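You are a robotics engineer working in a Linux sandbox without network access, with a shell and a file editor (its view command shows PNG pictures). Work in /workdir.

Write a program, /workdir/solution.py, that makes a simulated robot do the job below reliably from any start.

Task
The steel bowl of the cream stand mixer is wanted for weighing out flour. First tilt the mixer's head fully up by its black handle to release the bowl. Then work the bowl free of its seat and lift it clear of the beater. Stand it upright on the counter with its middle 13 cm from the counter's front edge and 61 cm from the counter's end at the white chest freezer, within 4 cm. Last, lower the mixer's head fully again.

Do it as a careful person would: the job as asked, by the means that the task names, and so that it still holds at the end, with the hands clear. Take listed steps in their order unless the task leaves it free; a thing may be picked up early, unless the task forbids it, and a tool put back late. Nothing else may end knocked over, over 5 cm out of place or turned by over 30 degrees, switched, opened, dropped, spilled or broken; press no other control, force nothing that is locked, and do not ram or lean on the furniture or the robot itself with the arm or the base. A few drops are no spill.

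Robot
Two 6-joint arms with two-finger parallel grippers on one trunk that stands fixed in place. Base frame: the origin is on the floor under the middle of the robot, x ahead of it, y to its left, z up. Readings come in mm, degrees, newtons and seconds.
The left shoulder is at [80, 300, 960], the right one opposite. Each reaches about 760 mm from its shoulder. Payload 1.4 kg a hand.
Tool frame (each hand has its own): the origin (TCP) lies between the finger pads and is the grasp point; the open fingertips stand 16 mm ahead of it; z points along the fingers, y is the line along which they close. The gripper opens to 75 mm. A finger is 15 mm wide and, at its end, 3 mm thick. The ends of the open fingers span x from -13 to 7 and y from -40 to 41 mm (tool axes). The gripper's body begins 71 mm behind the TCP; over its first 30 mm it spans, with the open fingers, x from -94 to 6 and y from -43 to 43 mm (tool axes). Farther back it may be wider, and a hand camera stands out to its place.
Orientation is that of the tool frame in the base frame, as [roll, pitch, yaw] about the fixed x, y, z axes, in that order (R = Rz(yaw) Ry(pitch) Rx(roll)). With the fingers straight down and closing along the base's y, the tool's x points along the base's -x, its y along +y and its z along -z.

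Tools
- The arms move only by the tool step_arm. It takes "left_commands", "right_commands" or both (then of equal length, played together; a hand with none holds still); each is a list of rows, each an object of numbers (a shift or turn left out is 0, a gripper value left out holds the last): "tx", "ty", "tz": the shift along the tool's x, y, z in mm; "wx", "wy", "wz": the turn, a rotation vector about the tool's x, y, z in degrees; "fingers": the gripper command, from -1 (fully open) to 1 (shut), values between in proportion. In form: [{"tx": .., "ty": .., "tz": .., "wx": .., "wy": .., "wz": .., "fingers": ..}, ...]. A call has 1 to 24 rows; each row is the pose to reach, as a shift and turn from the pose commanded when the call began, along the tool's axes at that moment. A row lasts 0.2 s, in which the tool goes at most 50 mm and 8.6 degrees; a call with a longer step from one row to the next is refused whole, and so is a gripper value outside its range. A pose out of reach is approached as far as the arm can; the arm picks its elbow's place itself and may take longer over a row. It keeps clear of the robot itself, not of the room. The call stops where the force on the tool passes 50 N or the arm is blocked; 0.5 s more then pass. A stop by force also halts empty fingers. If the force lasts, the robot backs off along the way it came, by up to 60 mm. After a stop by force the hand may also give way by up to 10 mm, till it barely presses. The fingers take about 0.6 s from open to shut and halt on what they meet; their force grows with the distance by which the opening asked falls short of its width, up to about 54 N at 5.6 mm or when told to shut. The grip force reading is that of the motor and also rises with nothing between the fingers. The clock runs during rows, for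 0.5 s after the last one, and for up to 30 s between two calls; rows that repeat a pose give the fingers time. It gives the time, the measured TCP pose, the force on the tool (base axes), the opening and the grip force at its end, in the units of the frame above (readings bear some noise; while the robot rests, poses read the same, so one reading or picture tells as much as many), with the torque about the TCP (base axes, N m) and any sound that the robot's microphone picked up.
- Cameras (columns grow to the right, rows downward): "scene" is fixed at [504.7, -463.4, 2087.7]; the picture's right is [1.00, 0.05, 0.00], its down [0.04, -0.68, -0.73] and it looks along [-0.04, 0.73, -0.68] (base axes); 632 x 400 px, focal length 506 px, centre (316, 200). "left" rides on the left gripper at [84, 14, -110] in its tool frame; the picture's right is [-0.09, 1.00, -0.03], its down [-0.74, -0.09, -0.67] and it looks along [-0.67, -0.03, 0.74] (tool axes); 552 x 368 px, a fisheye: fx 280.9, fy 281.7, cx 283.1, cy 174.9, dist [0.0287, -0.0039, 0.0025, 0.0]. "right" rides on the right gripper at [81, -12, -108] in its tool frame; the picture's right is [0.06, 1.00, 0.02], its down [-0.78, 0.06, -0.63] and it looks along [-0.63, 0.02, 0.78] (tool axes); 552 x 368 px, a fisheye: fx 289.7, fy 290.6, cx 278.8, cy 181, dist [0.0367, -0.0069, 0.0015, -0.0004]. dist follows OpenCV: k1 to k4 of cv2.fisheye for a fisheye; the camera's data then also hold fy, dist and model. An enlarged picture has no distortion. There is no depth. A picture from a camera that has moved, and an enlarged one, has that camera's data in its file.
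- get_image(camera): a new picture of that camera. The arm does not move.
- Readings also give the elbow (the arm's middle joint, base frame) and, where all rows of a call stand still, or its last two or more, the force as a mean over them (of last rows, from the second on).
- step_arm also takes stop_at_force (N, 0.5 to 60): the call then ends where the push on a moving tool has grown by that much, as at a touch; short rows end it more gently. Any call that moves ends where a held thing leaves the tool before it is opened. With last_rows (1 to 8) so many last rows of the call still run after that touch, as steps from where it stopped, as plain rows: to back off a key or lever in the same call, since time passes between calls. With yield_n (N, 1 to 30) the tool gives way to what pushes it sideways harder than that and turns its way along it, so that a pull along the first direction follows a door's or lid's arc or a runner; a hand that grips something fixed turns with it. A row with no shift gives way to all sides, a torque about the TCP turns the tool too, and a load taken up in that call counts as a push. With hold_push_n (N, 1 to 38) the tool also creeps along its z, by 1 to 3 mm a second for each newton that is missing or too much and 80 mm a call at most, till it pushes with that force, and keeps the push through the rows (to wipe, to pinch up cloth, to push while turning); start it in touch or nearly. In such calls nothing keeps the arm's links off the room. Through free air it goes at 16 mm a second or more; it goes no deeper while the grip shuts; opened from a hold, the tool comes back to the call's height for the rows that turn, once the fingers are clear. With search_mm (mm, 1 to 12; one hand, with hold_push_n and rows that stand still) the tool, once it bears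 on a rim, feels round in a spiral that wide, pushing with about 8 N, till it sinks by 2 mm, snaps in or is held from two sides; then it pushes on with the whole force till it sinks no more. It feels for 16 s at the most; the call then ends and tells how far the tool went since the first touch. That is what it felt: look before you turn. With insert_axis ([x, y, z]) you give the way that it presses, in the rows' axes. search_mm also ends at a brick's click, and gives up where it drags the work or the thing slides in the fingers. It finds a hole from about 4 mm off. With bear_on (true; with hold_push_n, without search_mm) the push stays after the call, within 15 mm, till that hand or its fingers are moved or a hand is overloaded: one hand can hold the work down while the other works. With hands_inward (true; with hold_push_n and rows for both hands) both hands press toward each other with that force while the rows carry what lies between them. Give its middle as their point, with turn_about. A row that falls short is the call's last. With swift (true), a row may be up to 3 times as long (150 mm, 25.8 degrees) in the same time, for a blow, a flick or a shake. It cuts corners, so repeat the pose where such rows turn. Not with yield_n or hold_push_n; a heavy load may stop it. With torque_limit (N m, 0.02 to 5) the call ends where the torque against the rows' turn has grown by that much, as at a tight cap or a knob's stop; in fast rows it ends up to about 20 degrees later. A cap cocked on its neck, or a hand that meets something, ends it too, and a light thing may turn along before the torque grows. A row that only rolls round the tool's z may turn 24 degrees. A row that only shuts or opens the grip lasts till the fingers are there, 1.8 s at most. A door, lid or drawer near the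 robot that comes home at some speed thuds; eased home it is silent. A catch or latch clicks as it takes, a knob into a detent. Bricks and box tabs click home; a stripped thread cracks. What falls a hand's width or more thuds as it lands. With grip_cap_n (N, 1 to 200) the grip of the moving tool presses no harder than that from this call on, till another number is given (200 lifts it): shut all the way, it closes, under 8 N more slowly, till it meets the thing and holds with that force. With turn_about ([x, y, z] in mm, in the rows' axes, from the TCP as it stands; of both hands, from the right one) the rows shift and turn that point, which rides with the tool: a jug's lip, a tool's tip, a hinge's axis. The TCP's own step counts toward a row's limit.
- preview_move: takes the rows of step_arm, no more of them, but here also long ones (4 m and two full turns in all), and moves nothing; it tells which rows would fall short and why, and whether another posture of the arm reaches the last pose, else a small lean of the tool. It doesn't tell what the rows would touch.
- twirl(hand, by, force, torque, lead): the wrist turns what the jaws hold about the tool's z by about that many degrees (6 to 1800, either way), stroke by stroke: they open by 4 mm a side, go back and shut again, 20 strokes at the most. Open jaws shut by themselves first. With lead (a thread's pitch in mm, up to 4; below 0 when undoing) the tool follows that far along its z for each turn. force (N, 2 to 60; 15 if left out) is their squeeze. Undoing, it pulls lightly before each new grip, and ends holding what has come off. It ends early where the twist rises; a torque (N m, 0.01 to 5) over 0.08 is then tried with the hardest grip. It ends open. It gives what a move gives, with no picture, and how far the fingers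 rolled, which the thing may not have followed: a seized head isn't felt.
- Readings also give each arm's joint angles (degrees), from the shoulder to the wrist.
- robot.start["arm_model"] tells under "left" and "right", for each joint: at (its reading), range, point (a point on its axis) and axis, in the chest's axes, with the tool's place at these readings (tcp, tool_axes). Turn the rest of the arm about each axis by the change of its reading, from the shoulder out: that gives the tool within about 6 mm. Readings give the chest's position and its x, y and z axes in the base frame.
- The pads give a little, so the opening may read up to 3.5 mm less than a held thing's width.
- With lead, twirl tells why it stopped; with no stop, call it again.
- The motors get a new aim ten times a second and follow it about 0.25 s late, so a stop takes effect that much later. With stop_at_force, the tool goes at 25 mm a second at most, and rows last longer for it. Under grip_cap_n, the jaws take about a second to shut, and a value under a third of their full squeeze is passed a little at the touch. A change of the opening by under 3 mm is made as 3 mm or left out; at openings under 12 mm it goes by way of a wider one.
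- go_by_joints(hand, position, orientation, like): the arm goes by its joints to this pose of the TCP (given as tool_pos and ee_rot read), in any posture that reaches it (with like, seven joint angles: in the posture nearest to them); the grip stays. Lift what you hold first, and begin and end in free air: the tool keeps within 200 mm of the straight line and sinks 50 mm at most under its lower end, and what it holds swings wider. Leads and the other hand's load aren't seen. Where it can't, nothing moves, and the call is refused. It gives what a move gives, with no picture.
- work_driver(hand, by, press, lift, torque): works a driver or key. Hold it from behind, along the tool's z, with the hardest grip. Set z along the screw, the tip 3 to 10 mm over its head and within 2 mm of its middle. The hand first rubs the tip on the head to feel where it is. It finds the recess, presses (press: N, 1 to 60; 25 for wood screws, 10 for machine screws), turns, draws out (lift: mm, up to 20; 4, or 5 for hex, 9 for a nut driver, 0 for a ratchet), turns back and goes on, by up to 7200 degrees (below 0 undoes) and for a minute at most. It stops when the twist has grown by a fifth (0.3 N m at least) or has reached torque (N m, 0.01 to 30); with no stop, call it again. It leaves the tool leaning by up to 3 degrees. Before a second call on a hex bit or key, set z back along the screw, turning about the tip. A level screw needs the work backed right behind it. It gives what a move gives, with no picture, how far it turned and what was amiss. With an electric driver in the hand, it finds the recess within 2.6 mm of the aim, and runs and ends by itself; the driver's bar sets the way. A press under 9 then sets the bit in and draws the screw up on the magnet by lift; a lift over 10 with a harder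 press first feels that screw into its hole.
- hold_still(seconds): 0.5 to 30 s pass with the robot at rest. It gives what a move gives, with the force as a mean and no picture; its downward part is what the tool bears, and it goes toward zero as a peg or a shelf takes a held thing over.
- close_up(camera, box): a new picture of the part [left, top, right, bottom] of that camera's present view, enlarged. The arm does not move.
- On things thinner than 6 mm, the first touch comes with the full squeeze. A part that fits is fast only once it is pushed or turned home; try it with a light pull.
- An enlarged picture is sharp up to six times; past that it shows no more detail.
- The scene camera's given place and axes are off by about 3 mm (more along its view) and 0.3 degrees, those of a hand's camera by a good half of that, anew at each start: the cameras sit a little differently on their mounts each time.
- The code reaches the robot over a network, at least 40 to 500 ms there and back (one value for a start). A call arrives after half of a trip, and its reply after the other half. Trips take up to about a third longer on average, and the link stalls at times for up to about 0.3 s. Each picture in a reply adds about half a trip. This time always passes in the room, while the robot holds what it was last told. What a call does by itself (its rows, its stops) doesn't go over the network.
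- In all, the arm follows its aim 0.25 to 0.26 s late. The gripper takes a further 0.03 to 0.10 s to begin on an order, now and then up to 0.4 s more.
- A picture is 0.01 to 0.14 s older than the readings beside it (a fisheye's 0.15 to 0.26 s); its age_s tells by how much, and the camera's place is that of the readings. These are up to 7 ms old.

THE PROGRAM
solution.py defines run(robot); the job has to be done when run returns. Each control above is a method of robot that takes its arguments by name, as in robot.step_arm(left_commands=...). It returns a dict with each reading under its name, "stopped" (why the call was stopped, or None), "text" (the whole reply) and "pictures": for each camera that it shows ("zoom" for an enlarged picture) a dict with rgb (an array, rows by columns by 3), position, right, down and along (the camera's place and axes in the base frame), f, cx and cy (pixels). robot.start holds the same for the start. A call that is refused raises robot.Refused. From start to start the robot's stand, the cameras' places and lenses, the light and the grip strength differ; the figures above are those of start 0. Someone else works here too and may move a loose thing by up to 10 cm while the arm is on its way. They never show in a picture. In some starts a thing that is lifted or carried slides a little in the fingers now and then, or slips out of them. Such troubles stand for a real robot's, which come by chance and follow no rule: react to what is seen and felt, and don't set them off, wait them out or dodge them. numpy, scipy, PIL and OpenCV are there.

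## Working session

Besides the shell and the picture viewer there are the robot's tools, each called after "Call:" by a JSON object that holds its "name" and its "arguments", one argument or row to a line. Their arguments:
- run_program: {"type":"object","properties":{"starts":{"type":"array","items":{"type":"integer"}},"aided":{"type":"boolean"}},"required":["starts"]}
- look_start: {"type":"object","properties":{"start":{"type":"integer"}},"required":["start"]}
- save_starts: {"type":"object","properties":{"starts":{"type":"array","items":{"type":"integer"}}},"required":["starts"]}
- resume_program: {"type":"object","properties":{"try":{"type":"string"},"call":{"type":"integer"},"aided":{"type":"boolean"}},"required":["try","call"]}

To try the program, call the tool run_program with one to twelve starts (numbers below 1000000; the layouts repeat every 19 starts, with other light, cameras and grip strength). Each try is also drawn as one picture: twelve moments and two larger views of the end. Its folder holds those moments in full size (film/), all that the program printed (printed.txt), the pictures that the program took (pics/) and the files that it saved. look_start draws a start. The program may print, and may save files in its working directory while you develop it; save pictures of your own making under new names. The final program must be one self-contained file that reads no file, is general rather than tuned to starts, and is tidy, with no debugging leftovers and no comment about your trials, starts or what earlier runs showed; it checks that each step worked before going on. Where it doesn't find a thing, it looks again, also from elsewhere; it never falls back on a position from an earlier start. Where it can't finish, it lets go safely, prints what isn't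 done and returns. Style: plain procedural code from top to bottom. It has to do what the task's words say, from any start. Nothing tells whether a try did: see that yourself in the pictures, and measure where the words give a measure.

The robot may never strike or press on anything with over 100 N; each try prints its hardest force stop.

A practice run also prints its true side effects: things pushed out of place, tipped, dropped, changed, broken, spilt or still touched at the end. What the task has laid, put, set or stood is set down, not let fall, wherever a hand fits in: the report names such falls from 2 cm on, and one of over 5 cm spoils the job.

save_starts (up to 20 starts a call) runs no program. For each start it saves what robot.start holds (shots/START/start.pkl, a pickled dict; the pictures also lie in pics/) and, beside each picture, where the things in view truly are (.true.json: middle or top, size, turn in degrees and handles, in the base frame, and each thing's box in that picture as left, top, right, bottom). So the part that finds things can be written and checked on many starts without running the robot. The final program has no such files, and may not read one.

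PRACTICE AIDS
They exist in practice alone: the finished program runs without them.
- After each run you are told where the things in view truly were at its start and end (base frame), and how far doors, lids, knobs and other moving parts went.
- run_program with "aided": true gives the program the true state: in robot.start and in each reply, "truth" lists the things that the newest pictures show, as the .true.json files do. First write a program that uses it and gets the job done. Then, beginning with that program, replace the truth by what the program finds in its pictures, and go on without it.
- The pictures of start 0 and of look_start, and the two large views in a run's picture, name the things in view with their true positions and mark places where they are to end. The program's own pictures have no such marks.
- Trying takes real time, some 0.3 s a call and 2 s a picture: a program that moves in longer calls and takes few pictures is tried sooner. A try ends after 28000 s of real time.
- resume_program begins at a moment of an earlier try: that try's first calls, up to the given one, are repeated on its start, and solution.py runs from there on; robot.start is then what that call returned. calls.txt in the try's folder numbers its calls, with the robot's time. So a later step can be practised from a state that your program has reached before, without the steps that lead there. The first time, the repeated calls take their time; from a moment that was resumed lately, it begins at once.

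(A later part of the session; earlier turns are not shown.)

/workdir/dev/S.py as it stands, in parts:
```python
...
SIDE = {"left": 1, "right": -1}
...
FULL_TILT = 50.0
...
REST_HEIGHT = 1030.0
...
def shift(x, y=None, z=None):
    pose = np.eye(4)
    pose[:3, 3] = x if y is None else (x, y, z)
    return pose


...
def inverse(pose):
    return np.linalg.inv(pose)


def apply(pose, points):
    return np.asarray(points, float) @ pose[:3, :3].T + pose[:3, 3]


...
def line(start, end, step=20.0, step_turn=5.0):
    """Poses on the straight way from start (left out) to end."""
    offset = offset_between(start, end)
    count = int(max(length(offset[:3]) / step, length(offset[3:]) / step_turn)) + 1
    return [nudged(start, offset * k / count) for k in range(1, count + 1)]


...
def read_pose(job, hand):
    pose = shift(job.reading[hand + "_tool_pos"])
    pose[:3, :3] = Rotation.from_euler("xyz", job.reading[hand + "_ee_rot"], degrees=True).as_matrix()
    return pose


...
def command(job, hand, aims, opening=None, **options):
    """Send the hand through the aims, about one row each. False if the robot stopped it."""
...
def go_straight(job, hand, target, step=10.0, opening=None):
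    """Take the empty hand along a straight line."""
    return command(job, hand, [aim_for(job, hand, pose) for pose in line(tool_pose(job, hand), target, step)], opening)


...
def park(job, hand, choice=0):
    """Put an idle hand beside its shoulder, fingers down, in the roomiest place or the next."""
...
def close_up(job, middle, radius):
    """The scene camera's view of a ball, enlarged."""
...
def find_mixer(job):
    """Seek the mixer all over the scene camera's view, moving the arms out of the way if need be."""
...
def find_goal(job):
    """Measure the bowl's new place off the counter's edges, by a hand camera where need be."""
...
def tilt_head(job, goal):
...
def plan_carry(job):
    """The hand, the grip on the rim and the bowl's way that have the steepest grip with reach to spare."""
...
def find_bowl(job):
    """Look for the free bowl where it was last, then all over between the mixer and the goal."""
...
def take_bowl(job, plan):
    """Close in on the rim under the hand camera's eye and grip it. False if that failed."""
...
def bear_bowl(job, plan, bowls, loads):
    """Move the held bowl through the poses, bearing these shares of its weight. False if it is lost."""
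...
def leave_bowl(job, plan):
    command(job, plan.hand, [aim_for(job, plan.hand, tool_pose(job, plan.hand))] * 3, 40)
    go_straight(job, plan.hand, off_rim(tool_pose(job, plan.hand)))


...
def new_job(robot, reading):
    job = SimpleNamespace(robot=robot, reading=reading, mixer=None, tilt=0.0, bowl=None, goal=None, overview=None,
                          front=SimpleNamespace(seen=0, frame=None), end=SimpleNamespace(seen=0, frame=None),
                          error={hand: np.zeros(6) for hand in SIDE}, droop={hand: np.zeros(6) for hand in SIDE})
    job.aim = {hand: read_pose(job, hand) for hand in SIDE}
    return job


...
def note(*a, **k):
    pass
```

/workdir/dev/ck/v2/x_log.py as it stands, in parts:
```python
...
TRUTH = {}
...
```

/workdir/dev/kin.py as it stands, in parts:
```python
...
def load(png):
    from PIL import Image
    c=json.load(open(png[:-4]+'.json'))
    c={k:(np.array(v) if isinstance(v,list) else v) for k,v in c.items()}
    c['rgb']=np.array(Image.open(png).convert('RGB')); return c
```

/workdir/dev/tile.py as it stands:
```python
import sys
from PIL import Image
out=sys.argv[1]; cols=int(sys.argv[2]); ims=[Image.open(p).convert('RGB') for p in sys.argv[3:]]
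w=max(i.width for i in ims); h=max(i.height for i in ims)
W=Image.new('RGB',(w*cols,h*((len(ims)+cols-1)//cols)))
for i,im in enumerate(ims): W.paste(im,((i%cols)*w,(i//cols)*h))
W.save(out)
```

```bash
cd /workdir && cat parts/f_head.py parts/x_log.py; cat dev/rs.py; sed -n 44,60p runs/012_start21/calls.txt | cut -c1-200
```

```text
# ---------------------------------------------------------------- tilting the head

def bar_grip(job, plan, tilt, opened=False):
    """The tool with its pads above and below the handle's bar, which can turn between them."""
    pitch = np.interp(tilt, (0, FULL_TILT), plan.pitches)
    pose = job.mixer @ turn(x=-pitch) @ turn(z=plan.slant) @ turn(x=-90) @ turn(z=plan.roll)
    pose[:3, 3] = apply(head_pose(job.mixer, tilt), BAR - (0, 7 * opened * tilt / FULL_TILT, 0))
    return pose


def plan_handle_grip(job):
    """The hand and the grip that follow the handle's whole arc with the most to spare."""
    plans, tilts = [], (0, FULL_TILT / 2, FULL_TILT)
    for hand, roll, slant, low, high in itertools.product(SIDE, (0, 180), range(-50, 51, 10), (0, 15), range(-30, 11, 4)):
        plan = SimpleNamespace(hand=hand, roll=roll, slant=slant, pitches=(low, high))
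        grips = np.array([bar_grip(job, plan, tilt) for tilt in tilts])
        joints, margin = joints_for(hand, np.stack([grips, grips @ shift(0, 0, -STAND_OFF)], 1))
        if margin.min() > 0:
            gap = min(clearance(job, hand, rows, 12, tilt, job.bowl, False).min() for rows, tilt in zip(joints, tilts))
            plan.worth = 6 * np.sqrt(min(margin.min(), 30)) + min(gap, 10) + 0.3 * high - 0.003 * slant ** 2
            plans.append(plan)
    if not plans:
        raise RuntimeError("the handle is out of reach")
    return max(plans, key=lambda plan: plan.worth)


def take_handle(job, plan):
    """Close in on the handle under the hand camera's eye and grip it. False if that failed."""
    hand = plan.hand
    reach_for(job, hand, bar_grip(job, plan, job.tilt, True) @ shift(0, 0, -STAND_OFF), 36)
    if not mixer_in_place(job):
        return False
    for distance in (30, 0):
        fit = look_by_hand(job, hand)[1]
        if fit.share["handle"] < 0.5:
            return False
        job.error[hand], job.tilt = fit.change[:6], fit.tilt
        target = bar_grip(job, plan, job.tilt, True) @ shift(0, 0, -distance)
        if not (go_straight(job, hand, target, 7) and settle(job, hand, target, within=2 if distance else 4)):
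            return False
    grip = aim_for(job, hand, bar_grip(job, plan, job.tilt))
    command(job, hand, [grip] * 4, 0)
    note('shut', opening_now(job, hand))
    return 6 < opening_now(job, hand) < 16


def tilt_at(job, point):
    """The head's tilt when its handle is at the point."""
    _, y, z = np.array([apply(inverse(job.mixer), point) - HINGE, BAR - HINGE]).T
    now, down = np.degrees(np.arctan2(z, -y))
    return now - down


def swing_head(job, plan, goal):
    """Lead the handle along its arc, pushing only as hard as the head needs, till it is at its stop."""
    hand, way = plan.hand, np.sign(goal - FULL_TILT / 2)
    bar = apply(inverse(tool_pose(job, hand)) @ head_pose(job.mixer, job.tilt), BAR)
    per_degree = np.radians(length(BAR - HINGE))
    push = pressed = progress = 0.0
    for _ in range(60):
        axes = head_pose(job.mixer, job.tilt)[:3, :3]
        ahead = way * axes @ unit(np.cross(BAR - HINGE, (1, 0, 0)))
        softness = ahead @ bend_under(hand, joints_now(job, hand), bar, ahead)[1] / per_degree
        before, left = job.tilt, way * (goal - job.tilt)
        stride = max(min(left / 2, 2 * progress, 14 * softness, 6), min(3 * softness, 2))
        tilts = before + way * np.linspace(0, stride, int(stride) + 3)[1:]
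        # A pull away from the hinge keeps a hard lift from rocking the mixer backward.
        force = push * ahead + 0.4 * max(way * push - 12, 0) * axes @ unit(BAR - HINGE)
        aims = [aim_for(job, hand, bar_grip(job, plan, tilt) @ shift(-bar), force, bar) for tilt in tilts]
        if not command(job, hand, aims + aims[-1:]) or opening_now(job, hand) < 5:
            break
        job.tilt = tilt_at(job, apply(tool_pose(job, hand), bar))
        progress = way * (job.tilt - before)
        harder = 2.7 if progress < 0.3 * stride else (stride - progress) / softness
        push += harder
        pressed = max(pressed + harder, 0) if left < 2.5 else 0
        note('swing', job.tilt, push, pressed, softness, np.array(job.reading[hand + '_ft_force']) @ ahead)
        if pressed > 6 or way * (job.tilt - goal) > 1.5 or push > 36:
            break
    job.tilt = float(np.clip(tilt_at(job, apply(tool_pose(job, hand), bar)), 0, FULL_TILT))
    rest = aim_for(job, hand, bar_grip(job, plan, job.tilt) @ shift(-bar))
    command(job, hand, line(job.aim[hand], rest, 6))


def leave_handle(job, plan):
    here = tool_pose(job, plan.hand)
    clear = shift(head_pose(job.mixer, job.tilt)[:3, :3] @ (0, -5, 0)) @ here
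    command(job, plan.hand, [aim_for(job, plan.hand, clear)] * 3, 36)
    go_straight(job, plan.hand, clear @ shift(0, 0, -STAND_OFF))


def tilt_head(job, goal):
    for _ in range(5):
        if abs(job.tilt - goal) < 1.5:
            return
        plan = plan_handle_grip(job)
        note('plan', plan.hand, plan.roll, plan.slant, plan.pitches)
        if take_handle(job, plan):
            swing_head(job, plan, goal)
        leave_handle(job, plan)
        mixer_in_place(job)
    if abs(job.tilt - goal) > 3:
        raise RuntimeError("the head stays at %.0f degrees" % job.tilt)


import pickle, traceback
LOG = []
TRUTH = {}
def fmt(v):
    if isinstance(v, (str, type(None))): return str(v)
    a = np.asarray(v, float)
    return ' '.join('%.*f' % (2 if abs(x) < 3 else 1 if abs(x) < 100 else 0, x) for x in a.ravel()).join('[]' if a.ndim else ['', ''])
def note(tag, *a, pic=None):
    t = ''
    if TRUTH:
        b = TRUTH.get('mixer bowl', {})
        t = ' || head %s bowl %s %s' % (TRUTH.get('stand mixer head', {}).get('now'), [int(x) for x in b.get('centre', [])], b.get('tilt'))
    line_ = '%d %s %s%s' % (len(LOG), tag, ' '.join(fmt(v) for v in a), t)
    open('notes.txt', 'a').write(line_ + '\n')
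    if pic:
        picture, scene = pic
        im = (255 * (picture['rgb'][:, :, ::-1] / 255.) ** .7).astype(np.uint8).copy()
        im[picture['free'] == 0] = im[picture['free'] == 0] * 0.7 + np.array([60, 0, 0])
        m = outline(scene, picture['position']); px, n = in_picture(picture, scene, m)
        for p, nn, sh in zip(px, n, m.shade):
            if np.abs(p).max() < 3000:
                cv2.line(im, tuple((p * 16).astype(int).tolist()), tuple(((p + 3 * nn) * 16).astype(int).tolist()), (0, 255, 0) if sh else (0, 0, 255), 1, cv2.LINE_AA, 4)
        cv2.imwrite('n%03d_%s.jpg' % (len(LOG), tag), im)
class Proxy:
    def __init__(self, robot):
        self.r = robot; self.start = robot.start; self.Refused = robot.Refused
    def __getattr__(self, name):
        def call(**k):
            r = getattr(self.r, name)(**k)
            TRUTH.update({t['name']: t for t in r.get('truth') or []})
            LOG.append((name, k, {a: v for a, v in r.items() if a != 'pictures'}, {a: (dict(v) if isinstance(v, dict) else v) for a, v in vars(JOBS[-1]).items() if a not in ('robot', 'reading', 'overview')} if JOBS else None))
            extra = [l for l in r['text'].split('\n') if 'sound' in l.lower()]
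            if r.get('stopped') or extra: note('!!', str(r.get('stopped')), str(extra))
            return r
        return call
JOBS = []
_new_job = new_job
def new_job(*a):
    JOBS.append(_new_job(*a)); return JOBS[-1]
_run = run
def run(robot):
    try:
        _run(Proxy(robot))
    except Exception:
        print(traceback.format_exc()[-600:])
    finally:
        pickle.dump(LOG, open('log.pkl', 'wb'))
"""summary of aided runs: python dev/rs.py 010"""
import sys; sys.path.insert(0,'/workdir/dev')
from vis import *
import re
for d in sorted(glob.glob(f'/workdir/runs/{sys.argv[1]}_start*'),key=lambda d:int(d.split('start')[1])):
    L=pickle.load(open(d+'/log.pkl','rb')); N=[l.split(' || ')[0].strip().split(' ',2) for l in open(d+'/notes.txt')]
    g=lambda tag:[n[2] for n in N if n[1]==tag]
    nums=lambda s:[float(x) for x in re.findall(r'-?[\d.]+|inf',s)]
    T={}; Ms=[]; Bs=[]
    for name,k,r,j in L:
        T.update({t['name']:t for t in r.get('truth') or []})
        if 'stand mixer' in T and 'mixer bowl' in T: Ms.append(T['stand mixer']); Bs.append(T['mixer bowl'])
    out=d.split('start')[1]
    if Ms:
        M=shift(Ms[0]['centre'])@turn(z=Ms[0]['yaw']); B=inverse(M)@shift(Bs[-1]['centre'])@turn(z=Bs[-1]['yaw'])
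        out+=f" true miss {length(B[:2,3]-(300,-180)):.0f}/{length(apply(B,(-18.5,0,0))[:2]-(300,-180)):.0f} mixmove {max(length(np.subtract(m['centre'],Ms[0]['centre'])) for m in Ms):.0f} btilt {max(b['tilt'] for b in Bs)}"
    sw=np.array([nums(x) for x in g('swing')]).reshape(-1,5)
    out+=f" goal {[nums(x)[3:5] for x in g('goal')]} q {min([nums(x)[0] for x in g('above')+g('find')],default=0)} finds {len(g('find'))} plans {len(g('plan'))}/{len(g('carry'))} shut {' '.join(g('shut'))} push {sw[:,1].max(initial=0)} bq {min([nums(x)[0] for x in g('hold')+g('bowl')],default=0)} miss {' '.join(g('miss'))} {[x[:70] for x in g('!!')]}"
    print(out)
44 86.2 s step_arm
45 87.3 s step_arm
46 90.1 s step_arm
47 91.2 s step_arm
48 92.3 s step_arm
49 94.1 s step_arm
50 96.6 s step_arm
51 97.7 s step_arm
52 98.7 s step_arm
53 98.8 s close_up
54 99.1 s get_image
55 102.0 s step_arm
56 103.3 s step_arm
57 105.7 s step_arm
58 105.9 s close_up
59 111.6 s step_arm
60 115.5 s step_arm
```

View /workdir/runs/012_start21/film.png

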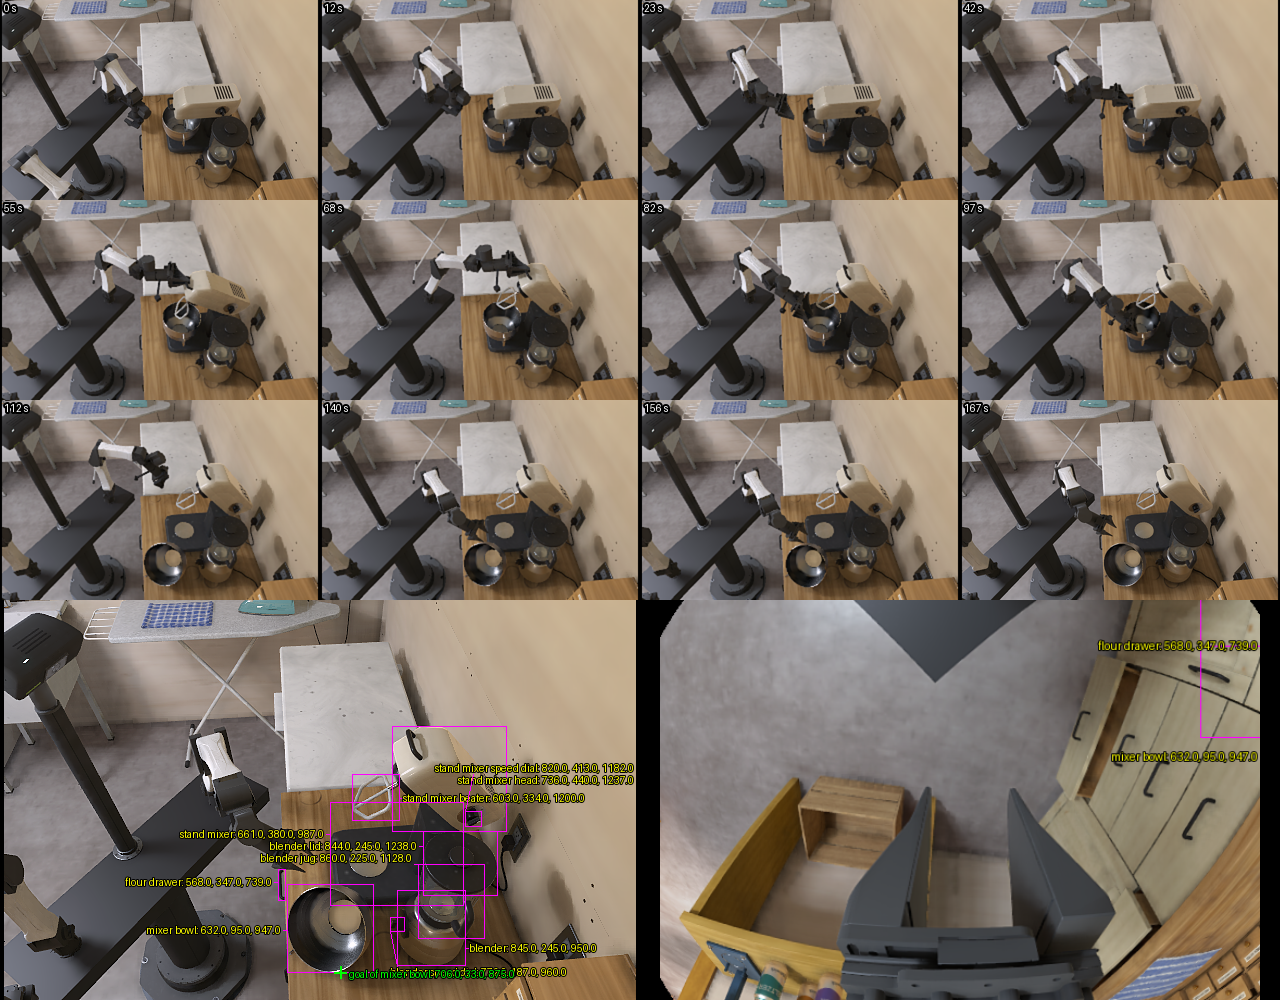

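```bash
cd /workdir && python dev/tile.py /tmp/t.png 3 runs/012_start21/n042_hand.jpg runs/012_start21/n054_hold.jpg runs/012_start21/n058_bowl.jpg runs/012_start21/n062_sought.jpg runs/012_start21/n066_hand.jpg runs/012_start21/n069_bowl.jpg; cat runs/012_start9/notes.txt | grep -v swing | cut -c1-200
```

```text
4 find 2.40 0.03 || head -0.0 bowl [534, 72, 986] 0
4 front 635 [-313 0.00] || head -0.0 bowl [534, 72, 986] 0
4 end 341 -314 || head -0.0 bowl [534, 72, 986] 0
4 goal [452 -208 867] [296 -183 0.00] || head -0.0 bowl [534, 72, 986] 0
4 plan left 0.00 0.00 [0.00 -10.0] || head -0.0 bowl [534, 72, 986] 0
10 above 2.43 0.45 0.10 || head -0.0 bowl [534, 72, 986] 0
11 hand [21.3 5.1 -7.9 -0.99 2.69 -1.25 -0.23 0.21 0.14 -0.21] [0.66 0.48 1.10 0.04 1.00 0.98 0.93] || head -0.0 bowl [534, 72, 986] 0
14 hand [20.4 8.2 -9.2 -1.52 3.1 -1.25 -0.03 0.69 0.13 -0.74] [0.64 0.40 0.64 0.00 0.98 0.97 0.93] || head -0.0 bowl [534, 72, 986] 0
16 shut 11.0 || head 0.0 bowl [534, 72, 986] 0
39 above 2.62 5.5 49.6 || head 49.9 bowl [534, 72, 986] 0
40 bowl 1.28 [0.18 -1.18 0.34 0.07 -0.47] || head 49.9 bowl [534, 72, 986] 0
40 ear 0.00 || head 49.9 bowl [534, 72, 986] 0
40 carry left [40.0 -40.0 1.00 -40.0 10.1] || head 49.9 bowl [534, 72, 986] 0
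43 hand [10.0 8.2 -9.3 -1.38 6.1 2.14 -0.14 -0.56 1.66 1.55] [0.50 0.64 0.00 0.88 0.00 0.89 0.00] || head 49.9 bowl [534, 72, 986] 0
50 shut 5.1 || head 49.9 bowl [534, 68, 986] 0
52 bear [-1.78 0.33 0.28 0.09 0.33 0.03] [0.06 0.77 -0.59 -0.71 -0.20 -0.13] 5.1 None || head 49.9 bowl [533, 66, 1000] 1
54 hold 1.23 [-1.80 -3.6 2.50 0.16 0.14] 0.23 [1.45 1.28 -0.20] || head 49.9 bowl [533, 66, 1000] 1
54 held 1.23 [530 61.1 1001] || head 49.9 bowl [533, 66, 1000] 1
55 bear [-1.47 -0.00 0.25 -0.28 0.56 0.38] [0.06 0.77 -0.59 -0.71 -0.20 -0.13] 4.0 None || head 49.9 bowl [441, -73, 996] 4
57 hold 1.28 [-3.1 -0.00 -2.74 -3.1 -0.54] 0.12 [0.83 1.54 24.0] || head 49.9 bowl [441, -73, 996] 4
57 held 1.28 [433 -76.6 998] || head 49.9 bowl [441, -73, 996] 4
61 bear [-3.2 4.7 -5.9 1.19 0.62 0.03] [0.09 -1.30 1.10 -0.49 0.55 -0.43] 4.0 None || head 49.9 bowl [455, -216, 946] 1
63 hold 1.17 [-1.23 -2.64 -0.77 -1.23 -2.70] 0.67 [0.52 0.37 25.2] || head 49.9 bowl [455, -216, 946] 1
63 held 0.93 [428 -201 976] || head 49.9 bowl [455, -216, 946] 1
64 bear [-0.87 -1.05 25.5 -2.09 -2.46 -0.78] [0.09 -1.30 1.10 -0.49 0.55 -0.43] 4.0 None || head 49.9 bowl [469, -232, 948] 4
65 bear [-5.3 5.1 -1.87 -1.11 -1.48 -0.80] [0.02 0.26 0.03 -0.18 -0.18 -0.13] 3.7 None || head 49.9 bowl [467, -228, 947] 4
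68 bowl 0.99 [17.4 -20.4 0.67 0.32 -0.53] || head 49.9 bowl [467, -228, 945] 0
68 ear 0.00 || head 49.9 bowl [467, -228, 945] 0
68 miss 27.2 || head 49.9 bowl [467, -228, 945] 0
68 carry right [50.0 -150 -1.00 -40.0 16.0] || head 49.9 bowl [467, -228, 945] 0
74 hand [0.77 6.2 7.4 2.39 -1.64 1.32 -0.11 1.10 3.1 0.32] [0.88 0.40 0.58 0.40 0.00 0.94 0.44] || head 49.9 bowl [467, -228, 945] 0
80 shut 3.1 || head 49.9 bowl [468, -229, 945] 0
81 bear [2.18 -0.52 -0.13 -0.40 -0.66 0.16] [-0.05 0.42 0.23 -0.21 -0.14 -0.30] 3.1 None || head 49.9 bowl [468, -229, 956] 1
83 hold 1.23 [-1.73 -1.51 -2.90 1.73 0.53] 0.92 [0.05 -1.64 3.3] || head 49.9 bowl [468, -229, 956] 1
83 held 1.12 [463 -232 958] || head 49.9 bowl [468, -229, 956] 1
84 bear [0.71 1.77 -1.45 0.73 -0.22 0.77] [-0.05 0.42 0.23 -0.21 -0.14 -0.30] 3.1 None || head 49.9 bowl [454, -214, 955] 1
86 hold 1.20 [1.60 -3.5 -1.30 -0.03 -0.15] 1.04 [-0.36 -0.02 1.03] || head 49.9 bowl [454, -214, 955] 1
86 held 1.18 [449 -218 956] || head 49.9 bowl [454, -214, 955] 1
87 bear [2.16 1.71 1.21 0.37 0.03 0.60] [-0.05 0.42 0.23 -0.21 -0.14 -0.30] 3.1 None || head 49.9 bowl [454, -210, 945] 0
88 bear [0.28 2.67 -1.86 0.41 0.32 0.38] [-0.05 0.42 0.23 -0.21 -0.14 -0.30] 3.1 None || head 49.9 bowl [453, -211, 945] 0
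91 bowl 1.26 [4.2 -2.14 -0.73 0.11 0.36] || head 49.9 bowl [453, -211, 945] 0
91 ear -3.0 || head 49.9 bowl [453, -211, 945] 0
91 miss 3.3 || head 49.9 bowl [453, -211, 945] 0
91 plan left 0.00 0.00 [0.00 -10.0] || head 49.9 bowl [453, -211, 945] 0
97 above 2.49 5.9 49.6 || head 49.9 bowl [453, -211, 945] 0
98 hand [19.8 6.3 -13.5 -1.59 1.95 -2.02 0.41 0.00 0.00 0.00] [0.66 0.72 0.00 0.85 1.00 0.00 0.00] || head 49.9 bowl [453, -211, 945] 0
101 hand [19.0 10.2 -14.1 -1.43 2.04 -2.20 0.47 0.00 0.00 0.00] [0.60 0.70 0.00 0.32 1.00 0.00 0.00] || head 49.9 bowl [453, -211, 945] 0
103 shut 10.8 || head 50.0 bowl [453, -211, 945] 0
127 above 2.53 0.39 0.08 || head -0.0 bowl [453, -211, 945] 0
```

View /tmp/t.png

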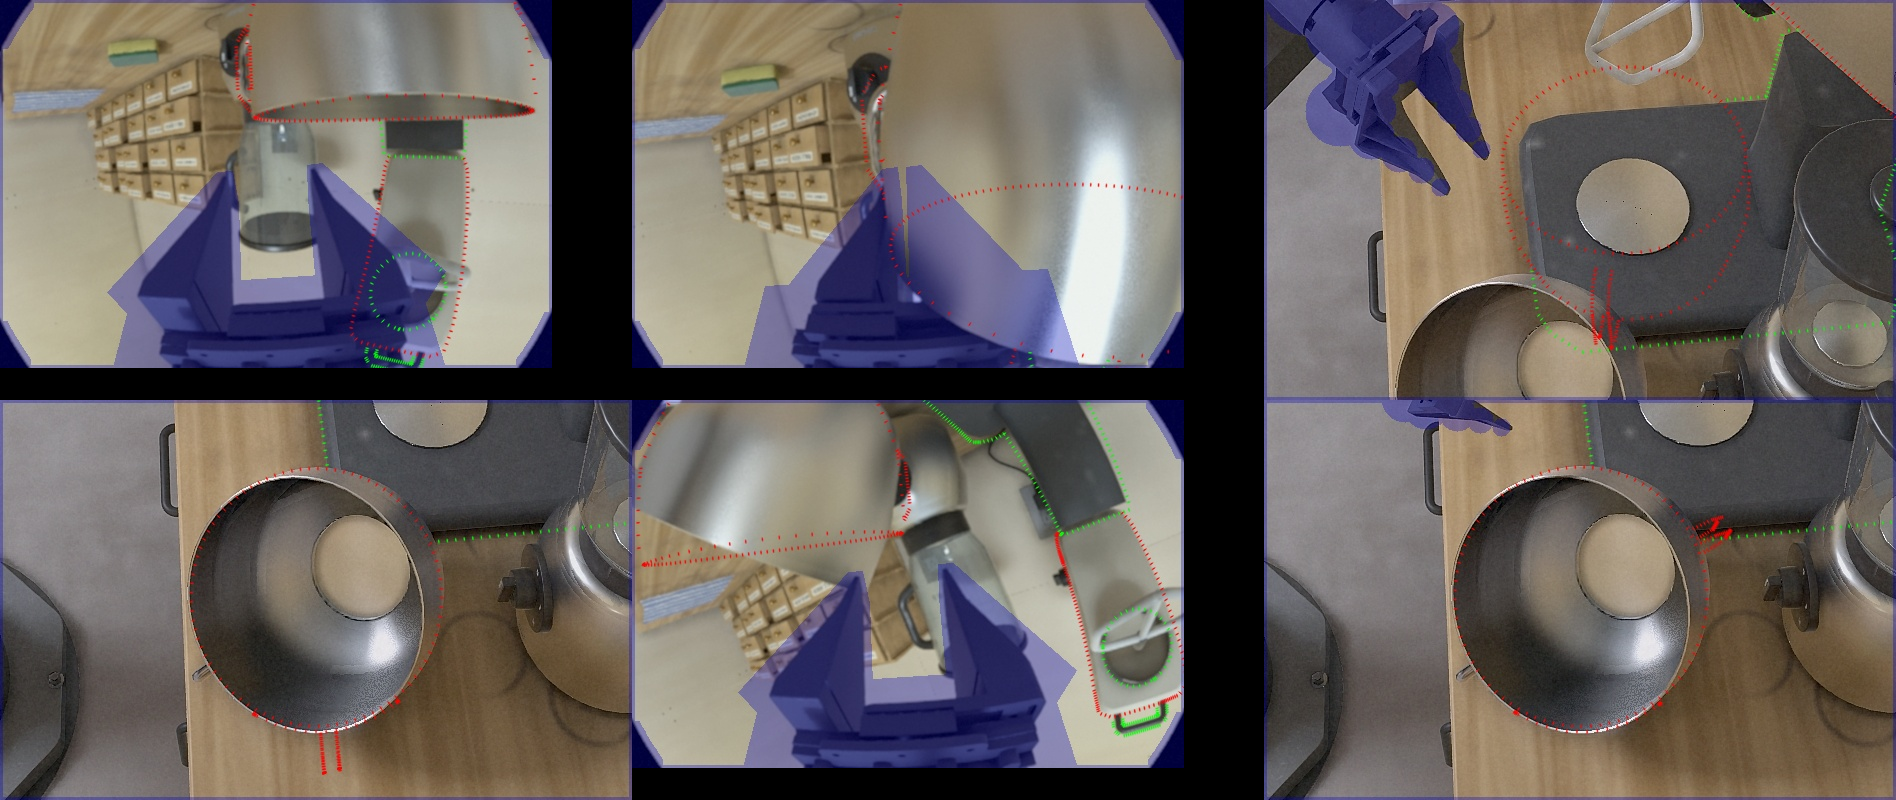

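```bash
cd /workdir && cat runs/012_start21/printed.txt | head -20; cat > /tmp/a.py <<'E'
import sys; sys.path.insert(0,'/workdir/dev')
from vis import *
L=pickle.load(open('/workdir/runs/012_start21/log.pkl','rb'))
for i in range(47,56):
    n,k,r,j=L[i]
    print(i+1,n,len(k.get('left_commands',[])),{a:r.get(a) for a in ('clock','left_tool_pos','left_ee_rot','left_ft_force','left_grip_width','left_finger_force')})
print(L[54][2]['text'][:700])
for d in sorted(glob.glob('/workdir/runs/01[012]_start*')):
    L=pickle.load(open(d+'/log.pkl','rb'))
    N=[l.split(' || ')[0].strip().split(' ',2) for l in open(d+'/notes.txt')]
    c=[n for n in N if n[1]=='carry'][0]; h=c[2].split()[0]
    b=[int(n[0]) for n in N if n[1]=='bear']
    print(d[-11:],c[2],[(L[i-1][2][h+'_grip_width'],L[i-1][2][h+'_finger_force']) for i in b[:3]])
E
python /tmp/a.py
```

```text
Traceback (most recent call last):
  File "solution.py", line 1223, in run
    _run(Proxy(robot))
    ~~~~^^^^^^^^^^^^^^
  File "solution.py", line 1175, in run
    move_bowl(job)
    ~~~~~~~~~^^^^^
  File "solution.py", line 1154, in move_bowl
    raise RuntimeError("the bowl does not stand at its place")
RuntimeError: the bowl does not stand at its place

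48 step_arm 2 {'clock': 92.3, 'left_tool_pos': [616.9, 212.3, 1046.2], 'left_ee_rot': [-177.9, 65.3, -172.5], 'left_ft_force': [-3.5, 0.6, -0.9], 'left_grip_width': 44.9, 'left_finger_force': 0.0}
49 step_arm 4 {'clock': 94.1, 'left_tool_pos': [617.0, 213.8, 1046.5], 'left_ee_rot': [-178.2, 65.4, -172.6], 'left_ft_force': [-1.8, 0.5, -1.1], 'left_grip_width': 8.6, 'left_finger_force': 60.4}
50 step_arm 9 {'clock': 96.6, 'left_tool_pos': [614.3, 216.0, 1055.4], 'left_ee_rot': [179.9, 64.3, -174.3], 'left_ft_force': [-3.3, 0.1, -8.4], 'left_grip_width': 8.6, 'left_finger_force': 60.2}
51 step_arm 2 {'clock': 97.7, 'left_tool_pos': [614.8, 216.0, 1057.9], 'left_ee_rot': [-179.8, 64.5, -174.1], 'left_ft_force': [-1.7, -0.6, -8.6], 'left_grip_width': 8.6, 'left_finger_force': 59.4}
52 step_arm 2 {'clock': 98.7, 'left_tool_pos': [615.3, 216.0, 1063.6], 'left_ee_rot': [-179.2, 64.9, -173.6], 'left_ft_force': [-1.4, -0.4, -9.7], 'left_grip_width': 8.6, 'left_finger_force': 60.3}
53 close_up 0 {'clock': None, 'left_tool_pos': None, 'left_ee_rot': None, 'left_ft_force': None, 'left_grip_width': None, 'left_finger_force': None}
54 get_image 0 {'clock': None, 'left_tool_pos': None, 'left_ee_rot': None, 'left_ft_force': None, 'left_grip_width': None, 'left_finger_force': None}
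55 step_arm 15 {'clock': 102.0, 'left_tool_pos': [603.0, 125.5, 1125.1], 'left_ee_rot': [179.2, 73.8, 170.7], 'left_ft_force': [0.0, -1.1, 0.6], 'left_grip_width': 0.0, 'left_finger_force': 44.0}
56 step_arm 3 {'clock': 103.3, 'left_tool_pos': [603.6, 125.9, 1127.9], 'left_ee_rot': [-179.9, 74.1, 171.5], 'left_ft_force': [-1.7, 1.3, -2.4], 'left_grip_width': 40.2, 'left_finger_force': 0.1}
clock: 102.0
left_tool_pos: [603.0, 125.5, 1125.1]
left_ee_rot: [179.2, 73.8, 170.7]
left_ft_force: [0.0, -1.1, 0.6]
left_ft_torque: [-0.03, -0.02, -0.06]
left_grip_width: 0.0
left_finger_force: 44.0
left_joint angles: [21.0, 18.5, 0.0, 79.7, 8.4, 102.0, 3.3]
left_elbow: [157.0, 263.1, 1210.1]
right_tool_pos: [203.6, -443.2, 1029.1]
right_ee_rot: [-179.7, 0.1, 135.6]
right_ft_force: [0.4, 0.5, 0.4]
right_ft_torque: [-0.01, -0.01, 0.0]
right_grip_width: 40.2
right_finger_force: 0.0
right_joint angles: [-44.6, -4.7, 0.0, 97.9, 86.8, 90.3, -0.2]
right_elbow: [59.1, -298.9, 1223.2]
left joints allow a turn about the tool's z of: [120.0, -110.0]
chest position: [-0.0, 0.2, 960.0]
chest axes: [[1.
010_start10 right [50.0 60.0 -1.00 160 2.42] [(4.2, 51.2), (4.2, 50.7), (4.2, 50.5)]Traceback (most recent call last):
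  File "/tmp/a.py", line 11, in <module>
    c=[n for n in N if n[1]=='carry'][0]; h=c[2].split()[0]
      ~~~~~~~~~~~~~~~~~~~~~~~~~~~~~~~^^^
IndexError: list index out of range
```

```bash
cd /workdir && cat > /tmp/a.py <<'E'
import sys; sys.path.insert(0,'/workdir/dev')
from vis import *
for d in sorted(glob.glob('/workdir/runs/01[012]_start*')+glob.glob('/workdir/runs/009_start*')):
    L=pickle.load(open(d+'/log.pkl','rb'))
    N=[l.split(' || ')[0].strip().split(' ',2) for l in open(d+'/notes.txt')]
    c=[n for n in N if n[1]=='carry']
    if not c: continue
    c=c[0]; h=c[2].split()[0]
    b=[int(n[0]) for n in N if n[1]=='bear']
    print(d[-11:],c[2],[(L[i-1][2][h+'_grip_width']) for i in b[:6]],L[b[0]-1][2][h+'_finger_force'])
E
python /tmp/a.py; cat dev/vis.py
```

```text
/009_start1 left [50.0 -50.0 1.00 -30.0 12.2] [5.1, 5.1, 5.1, 5.1, 5.1] 51.9
/009_start4 left [35.0 -70.0 1.00 -20.0 15.1] [6.2, 6.2, 6.2, 6.2, 6.2] 54.9
010_start10 right [50.0 60.0 -1.00 160 2.42] [4.2, 4.2, 4.2, 4.2, 4.2, 4.2] 51.2
010_start14 left [50.0 -140 -1.00 -20.0 4.0] [4.5, 4.5, 4.5, 4.5, 4.5, 4.5] 51.1
010_start18 right [50.0 -130 -1.00 0.00 1.44] [4.4, 4.4, 4.4, 4.4, 4.4] 51.8
010_start19 left [40.0 -40.0 1.00 -30.0 4.2] [3.8, 3.8, 3.8, 3.8, 3.8, 3.8] 53.7
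/010_start2 left [25.0 -160 1.00 70.0 12.3] [6.4, 6.4, 6.4, 6.4, 6.4] 60.0
010_start26 left [50.0 -140 -1.00 -10.0 13.3] [2.8, 2.8, 2.8, 2.8, 2.8, 3.6] 51.5
/010_start7 left [50.0 -140 -1.00 -20.0 16.0] [3.8, 3.8, 3.8, 3.8, 3.8, 3.8] 50.9
011_start13 left [45.0 -30.0 1.00 0.00 3.4] [5.7, 5.7, 5.7, 5.7] 56.9
011_start14 left [50.0 -140 -1.00 -20.0 5.3] [3.5, 3.5, 3.5, 3.5] 51.3
011_start18 right [35.0 -30.0 1.00 0.00 10.2] [5.9, 5.9, 5.9, 5.9] 51.7
011_start26 left [50.0 -140 -1.00 -10.0 13.2] [4.4, 3.8, 3.2, 3.2, 3.0, 3.0] 51.3
012_start11 right [50.0 -120 -1.00 -20.0 10.2] [3.1, 3.1, 3.1, 3.1, 2.7, 2.7] 58.7
012_start12 left [50.0 -40.0 1.00 -10.0 3.5] [4.1, 4.1, 4.1, 4.1, 3.9] 52.9
012_start15 left [50.0 -40.0 1.00 -10.0 15.4] [4.9, 4.9, 4.9, 4.9, 4.9] 57.2
012_start16 right [50.0 -140 -1.00 0.00 2.86] [3.5, 3.5, 3.5, 3.5, 3.5] 58.4
012_start17 left [35.0 -80.0 1.00 -10.0 14.6] [4.6, 4.6, 4.6, 4.6, 4.6, 4.6] 55.0
012_start21 left [25.0 -30.0 1.00 -60.0 16.0] [8.6, 0.0] 60.3
012_start26 left [50.0 -140 -1.00 -10.0 13.5] [4.4, 2.8, 2.8, 2.8, 2.8, 2.8] 51.0
/012_start3 right [50.0 -140 -1.00 -10.0 5.3] [3.6, 3.1, 3.1, 3.1, 3.1] 50.9
/012_start5 left [50.0 -40.0 1.00 -30.0 4.3] [3.1, 3.1, 3.1, 3.1, 3.1] 58.2
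/012_start6 left [45.0 -40.0 1.00 -30.0 13.3] [2.4, 2.7, 3.0, 2.7, 2.7] 53.9
/012_start8 left [40.0 -40.0 1.00 -50.0 4.3] [5.5, 5.5, 5.5, 5.5, 5.5, 5.5] 53.4
/012_start9 left [40.0 -40.0 1.00 -40.0 10.1] [5.1, 4.0, 4.0, 4.0, 3.7, 39.8] 55.0
import sys,glob,pickle,importlib.util,os
sys.path.insert(0,'/workdir/dev')
import kin
src=''.join(open(p).read() for p in sorted(glob.glob('/workdir/parts/[a-w]_*.py')))
open('/workdir/dev/S.py','w').write(src)
import S
from S import *
np.set_printoptions(precision=1,suppress=True,linewidth=170)
ALL=['head','hub','foot','column','handle','rim','belly']
def draw(pic,scene,names=ALL,gamma=0.7):
    im=(255*(pic['rgb'][:,:,::-1]/255.)**gamma).astype(np.uint8).copy()
    im[pic['free']==0]=im[pic['free']==0]*0.7+np.array([60,0,0])
    m=outline(scene,pic['position']); m=chosen(m,np.isin(m.name,names)); px,n=in_picture(pic,scene,m)
    for p,nn,sh in zip(px,n,m.shade):
        if np.abs(p).max()<3000:
            cv2.line(im,tuple((p*16).astype(int).tolist()),tuple(((p+3*nn)*16).astype(int).tolist()),(0,255,0) if sh else (0,0,255),1,cv2.LINE_AA,4)
    return im
def sheet(ims,cols,path='/workdir/dev/t.png',scale=1):
    w=max(i.shape[1] for i in ims); h=max(i.shape[0] for i in ims)
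    W=np.zeros((h*((len(ims)+cols-1)//cols),w*cols,3),np.uint8)
    for k,i in enumerate(ims): W[(k//cols)*h:(k//cols)*h+i.shape[0],(k%cols)*w:(k%cols)*w+i.shape[1]]=i
    if scale!=1: W=cv2.resize(W,None,fx=scale,fy=scale,interpolation=cv2.INTER_AREA)
    cv2.imwrite(path,W)
def startjob(s): return SimpleNamespace(reading=pickle.load(open(f'/workdir/shots/{s}/start.pkl','rb')))
def cam_pose(c):
    T=np.eye(4); T[:3,:3]=Rotation.from_matrix(np.stack([c['right'],c['down'],c['along']],1)).as_matrix(); T[:3,3]=c['position']; return T
def handjob(s,hand,pic,opening):
    job=startjob(s); T=cam_pose(pic)@inverse(cam_pose(job.reading['pictures'][hand]))@read_pose(job,hand)
    job.reading[hand+'_tool_pos']=T[:3,3]; job.reading[hand+'_ee_rot']=Rotation.from_matrix(T[:3,:3]).as_euler('xyz',degrees=True)
    job.reading[hand+'_grip_width']=opening; job.reading[hand+'_joint angles']=np.insert(joints_for(hand,T)[0],2,0)
    return job
def replay(d):
    """yield (call index, camera, job, prepared picture) for each picture of a run"""
    L=pickle.load(open(d+'/log.pkl','rb')); files=sorted(p for p in glob.glob(d+'/pics/*.png') if not os.path.basename(p).startswith('000')); out=[]; reading=None; k=0; T={}
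    for i,(name,a,r,j) in enumerate(L):
        T={**T,**{t['name']:t for t in r.get('truth') or []}}
        if name in('get_image','close_up'):
            job=SimpleNamespace(reading=reading,truth=T,**j); out.append((i+1,a['camera'],job,files[k])); k+=1
        else: reading=r
    return out
def getpic(d,n):
    for i,cam,job,f in replay(d):
        if i==n: return cam,job,prepare(job,kin.load(f),cam)
```

```bash
cd /workdir && cat dev/build.sh dev/ed.py; cat parts/d_counter.py
```

```text
#!/bin/bash
# build.sh dev [extra parts] | final
cd /workdir
if [ "$1" = final ]; then cat parts/[a-v]_*.py | grep -v '^ *note(' > solution.py; else shift; cat parts/[a-v]_*.py "$@" parts/x_log.py > solution.py; fi
python -c "import ast;ast.parse(open('/workdir/solution.py').read())" && wc -l solution.py
def sub(p,a,b):
    p='/workdir/parts/'+p; s=open(p).read(); assert a in s,(p,a); open(p,'w').write(s.replace(a,b))
def between(p,a,b,new):
    p='/workdir/parts/'+p; s=open(p).read(); i=s.index(a); j=s.index(b,i) if b else len(s); open(p,'w').write(s[:i]+new+s[j:])

# ---------------------------------------------------------------- the counter's edges

def without_mixer(picture, scene):
    """The picture with the mixer and the bowl masked out."""
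    free, poses = picture["free"].copy(), part_poses(scene)
    for body in SOLIDS:
        corners = body.corners + 14 * unit(body.corners - body.corners.mean(0))
        pixels = np.clip(project(picture, apply(poses[body.part], corners)), -1e4, 1e4)
        cv2.fillConvexPoly(free, cv2.convexHull(pixels.astype(np.int32)), 0)
    return dict(picture, free=free)


def colours_at(picture, points):
    """Brightness and hue of the picture at the points, and whether it shows them."""
    pixels = project(picture, points)
    light = np.log(sample(picture["smooth"], pixels) + 3)
    hue = np.stack([light[..., 0] - light[..., 1], (light[..., 1] - light[..., 2]) / 2], -1)
    return light[..., 1], hue, sample(picture["free"], pixels) > 0.99


def counter_map(picture, mixer, frame, xs, ys):
    """Over a grid in the frame's plane: how much it is like the top round the mixer, and how white."""
    light, hue, shown = colours_at(picture, apply(mixer, np.vstack([ring(r, 0) for r in (190, 215, 240)])))
    shown &= hue.sum(1) >= np.percentile(hue.sum(1), 50)
    if shown.sum() < 5:
        return np.zeros((3, len(ys), len(xs)))
    top_light, top_hue = np.median(light[shown]), np.median(hue[shown], axis=0)
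    light, hue, shown = colours_at(picture, apply(frame, np.stack([*np.meshgrid(xs, ys), np.zeros((len(ys), len(xs)))], -1)))
    wood = np.clip(2 - length(hue - top_hue) / 0.075, 0, 1) * (light > top_light - 1.2)
    white = (hue.sum(-1) < top_hue.sum() - 0.25) & (light > top_light - 0.1)
    return np.array([wood, 1 - wood, white]) * shown


def find_edge(picture, mixer, headings, nearest, xs, white_beyond):
    """The straight border of the top on the -y side of the mixer's frame, turned by one of the headings.

    Gives the length seen, and a frame on the edge whose y points onto the top.
    """
    ys, best = np.arange(-nearest, -800, -2.0), (0, None)
    for heading in headings:
        frame = mixer @ turn(z=heading)
        wood, other, white = counter_map(picture, mixer, frame, xs, ys)
        border = sum(np.roll(wood, k, 0) * np.roll(other, -k, 0) for k in (1, 2, 4, 8)) / 4
        if white_beyond:
            border *= np.max([np.roll(white, -k, 0) for k in (10, 20, 30, 40)], 0)
        seen = border[8:-40].sum(1) * (xs[1] - xs[0])
        if seen.max() > best[0]:
            best = (seen.max(), frame @ shift(0, ys[8 + seen.argmax()], 0))
    seen, edge = best
    if edge is not None:
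        eye = apply(inverse(edge), picture["position"])
        edge = edge @ shift(0, TOP_THICKNESS * max(-eye[1], 0) / eye[2], 0)
    return seen, edge



def note_edges(job, picture, scene):
    """Keep the counter's front edge and its end, if this picture shows more of them than any before."""
    picture, to_room = without_mixer(picture, scene), job.mixer @ inverse(scene.mixer)
    seen, front = find_edge(picture, scene.mixer, np.arange(-12, 12.1, 0.4), 170, np.arange(-400, 700, 8.0), False)
    note('front', seen, None if front is None else offset_between(np.eye(4), inverse(scene.mixer) @ front)[[1, 5]])
    if seen > job.front.seen:
        job.front = SimpleNamespace(seen=seen, frame=to_room @ front)
    if job.front.frame is not None:
        heading = turn_of(inverse(job.mixer) @ job.front.frame)[2] - 90
        seen, end = find_edge(picture, scene.mixer, [heading], 125, np.arange(-200, 300, 4.0), True)
        note('end', seen, None if end is None else (inverse(scene.mixer) @ end)[0, 3])
        if seen > 0 and apply(inverse(end), picture["position"])[1] < -200:
            seen = min(seen, 50)  # From beyond the end, the cabinet's side can be taken for the top.
        if seen > job.end.seen:
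            job.end = SimpleNamespace(seen=seen, frame=to_room @ end)


def camera_pose(place, along, right):
    along = unit(along)
    down = unit(np.cross(along, right))
    pose = shift(place)
    pose[:3, :3] = np.stack([np.cross(down, along), down, along], 1)
    return pose


def outlooks(job, points):
    """A few hands and poses from which a hand camera sees the mixer and the points sharply, the best first."""
    body = apply(job.mixer, list(itertools.product((-110, 110), (-160, 0, 160), (20, 200))))
    eyes = apply(job.mixer, list(itertools.product(range(-400, 401, 80), (-480, -400, -320, -240), (260, 350, 440))))
    middle = (2 * points.mean(0) + body.mean(0)) / 3
    views = np.array([camera_pose(eye, middle - eye, UP) @ turn(z=roll) @ turn(x=-15)
                      for eye in eyes for roll in range(0, 360, 30)])
    found = []
    for hand in SIDE:
        picture = take_picture(job, hand)
        inside = cv2.distanceTransform(picture["free"].astype(np.uint8), cv2.DIST_L2, 3).clip(0, 25) / 25
        camera = camera_pose(picture["position"], picture["along"], picture["right"])
        poses = views @ inverse(camera) @ read_pose(job, hand)
        joints, margin = joints_for(hand, poses)
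        usable = (margin > 10) & (clearance(job, hand, joints, 75, job.tilt, job.bowl) > 45)
        for view, pose in zip(views[usable], poses[usable]):
            rays = points - view[:3, 3]
            sharpness = np.minimum(-picture["f"] * rays[:, 2] / length(rays) ** 2, 0.5)
            shown, mixer_shown = (sample(inside, project(picture, apply(camera @ inverse(view), these)))
                                  for these in (points, body))
            own_side = np.clip(1 + SIDE[hand] * pose[1, 3] / 300, 0, 1)
            found.append(((shown * sharpness).mean() * mixer_shown.mean() * own_side, hand, pose))
    best = []
    for _, hand, pose in sorted(found, key=lambda outlook: -outlook[0]):
        if len(best) < 4 and all(length(pose[:3, 3] - other[:3, 3]) > 100 for _, other in best):
            best.append((hand, pose))
    return best


def find_goal(job):
    """Measure the bowl's new place off the counter's edges, by a hand camera where need be."""
    note_edges(job, job.overview, scene_around(job.mixer, job.tilt, job.bowl))
    if job.front.seen < 250 or job.end.seen < 100:
        around = apply(job.mixer, [(x, y, 0) for x in range(-450, 101, 50) for y in range(-400, 1, 50)])
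        for hand, pose in outlooks(job, around):
            reach_for(job, hand, pose, 75)
            picture, fit = look_by_hand(job, hand)
            if fit.share["foot"] > 0.4:
                note_edges(job, picture, fit)
            if job.front.seen >= 250 and job.end.seen >= 100:
                break
    if job.front.seen < 150 or job.end.seen < 40:
        raise RuntimeError("the counter's front edge and its end at the freezer were not both found")
    corner = apply(inverse(job.front.frame), job.end.frame[:3, 3])[0]
    job.goal = job.front.frame @ shift(corner + FROM_END, FROM_FRONT, 0)
    note('goal', job.goal[:3, 3], (inverse(job.mixer) @ job.goal)[:3, 3])
```

```bash
cd /workdir && cat > parts/x_drop.py <<'E'


def run(robot):
    job = new_job(robot, robot.start)
    for hand in SIDE:
        here = read_pose(job, hand)
        go_straight(job, hand, shift(0, 0, max(REST_HEIGHT - 20 - here[2, 3], 0)) @ here, 25)
    find_mixer(job)
    find_goal(job)
    tilt_head(job, FULL_TILT)
    find_bowl(job)
    plan = plan_carry(job)
    take_bowl(job, plan)
    rise = [job.bowl] * 3 + line(job.bowl, plan.way[0], 4)
    bear_bowl(job, plan, rise, np.minimum(np.arange(1, len(rise) + 1) / 4, 1))
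    f = 0.33 + 0.33 * ((abs(job.mixer[0, 3]) * 7.3) % 1)
    leg = plan.way[:int(f * len(plan.way)) + 1]
    bear_bowl(job, plan, leg, np.ones(len(leg)))
    note('drop', f, (inverse(job.mixer) @ job.bowl)[:3, 3])
    command(job, plan.hand, [job.aim[plan.hand]] * 6, 14)
    leave_bowl(job, plan)
    for hand in SIDE:
        park(job, hand)
    close_up(job, apply(job.goal, (-130, 30, 90)), 330)
    close_up(job, np.array(TRUTH['mixer bowl']['centre'], float), 170)
    note('end', apply(inverse(job.mixer), TRUTH['mixer bowl']['centre']))
E
dev/build.sh dev parts/x_drop.py
```

```text
1253 solution.py
```

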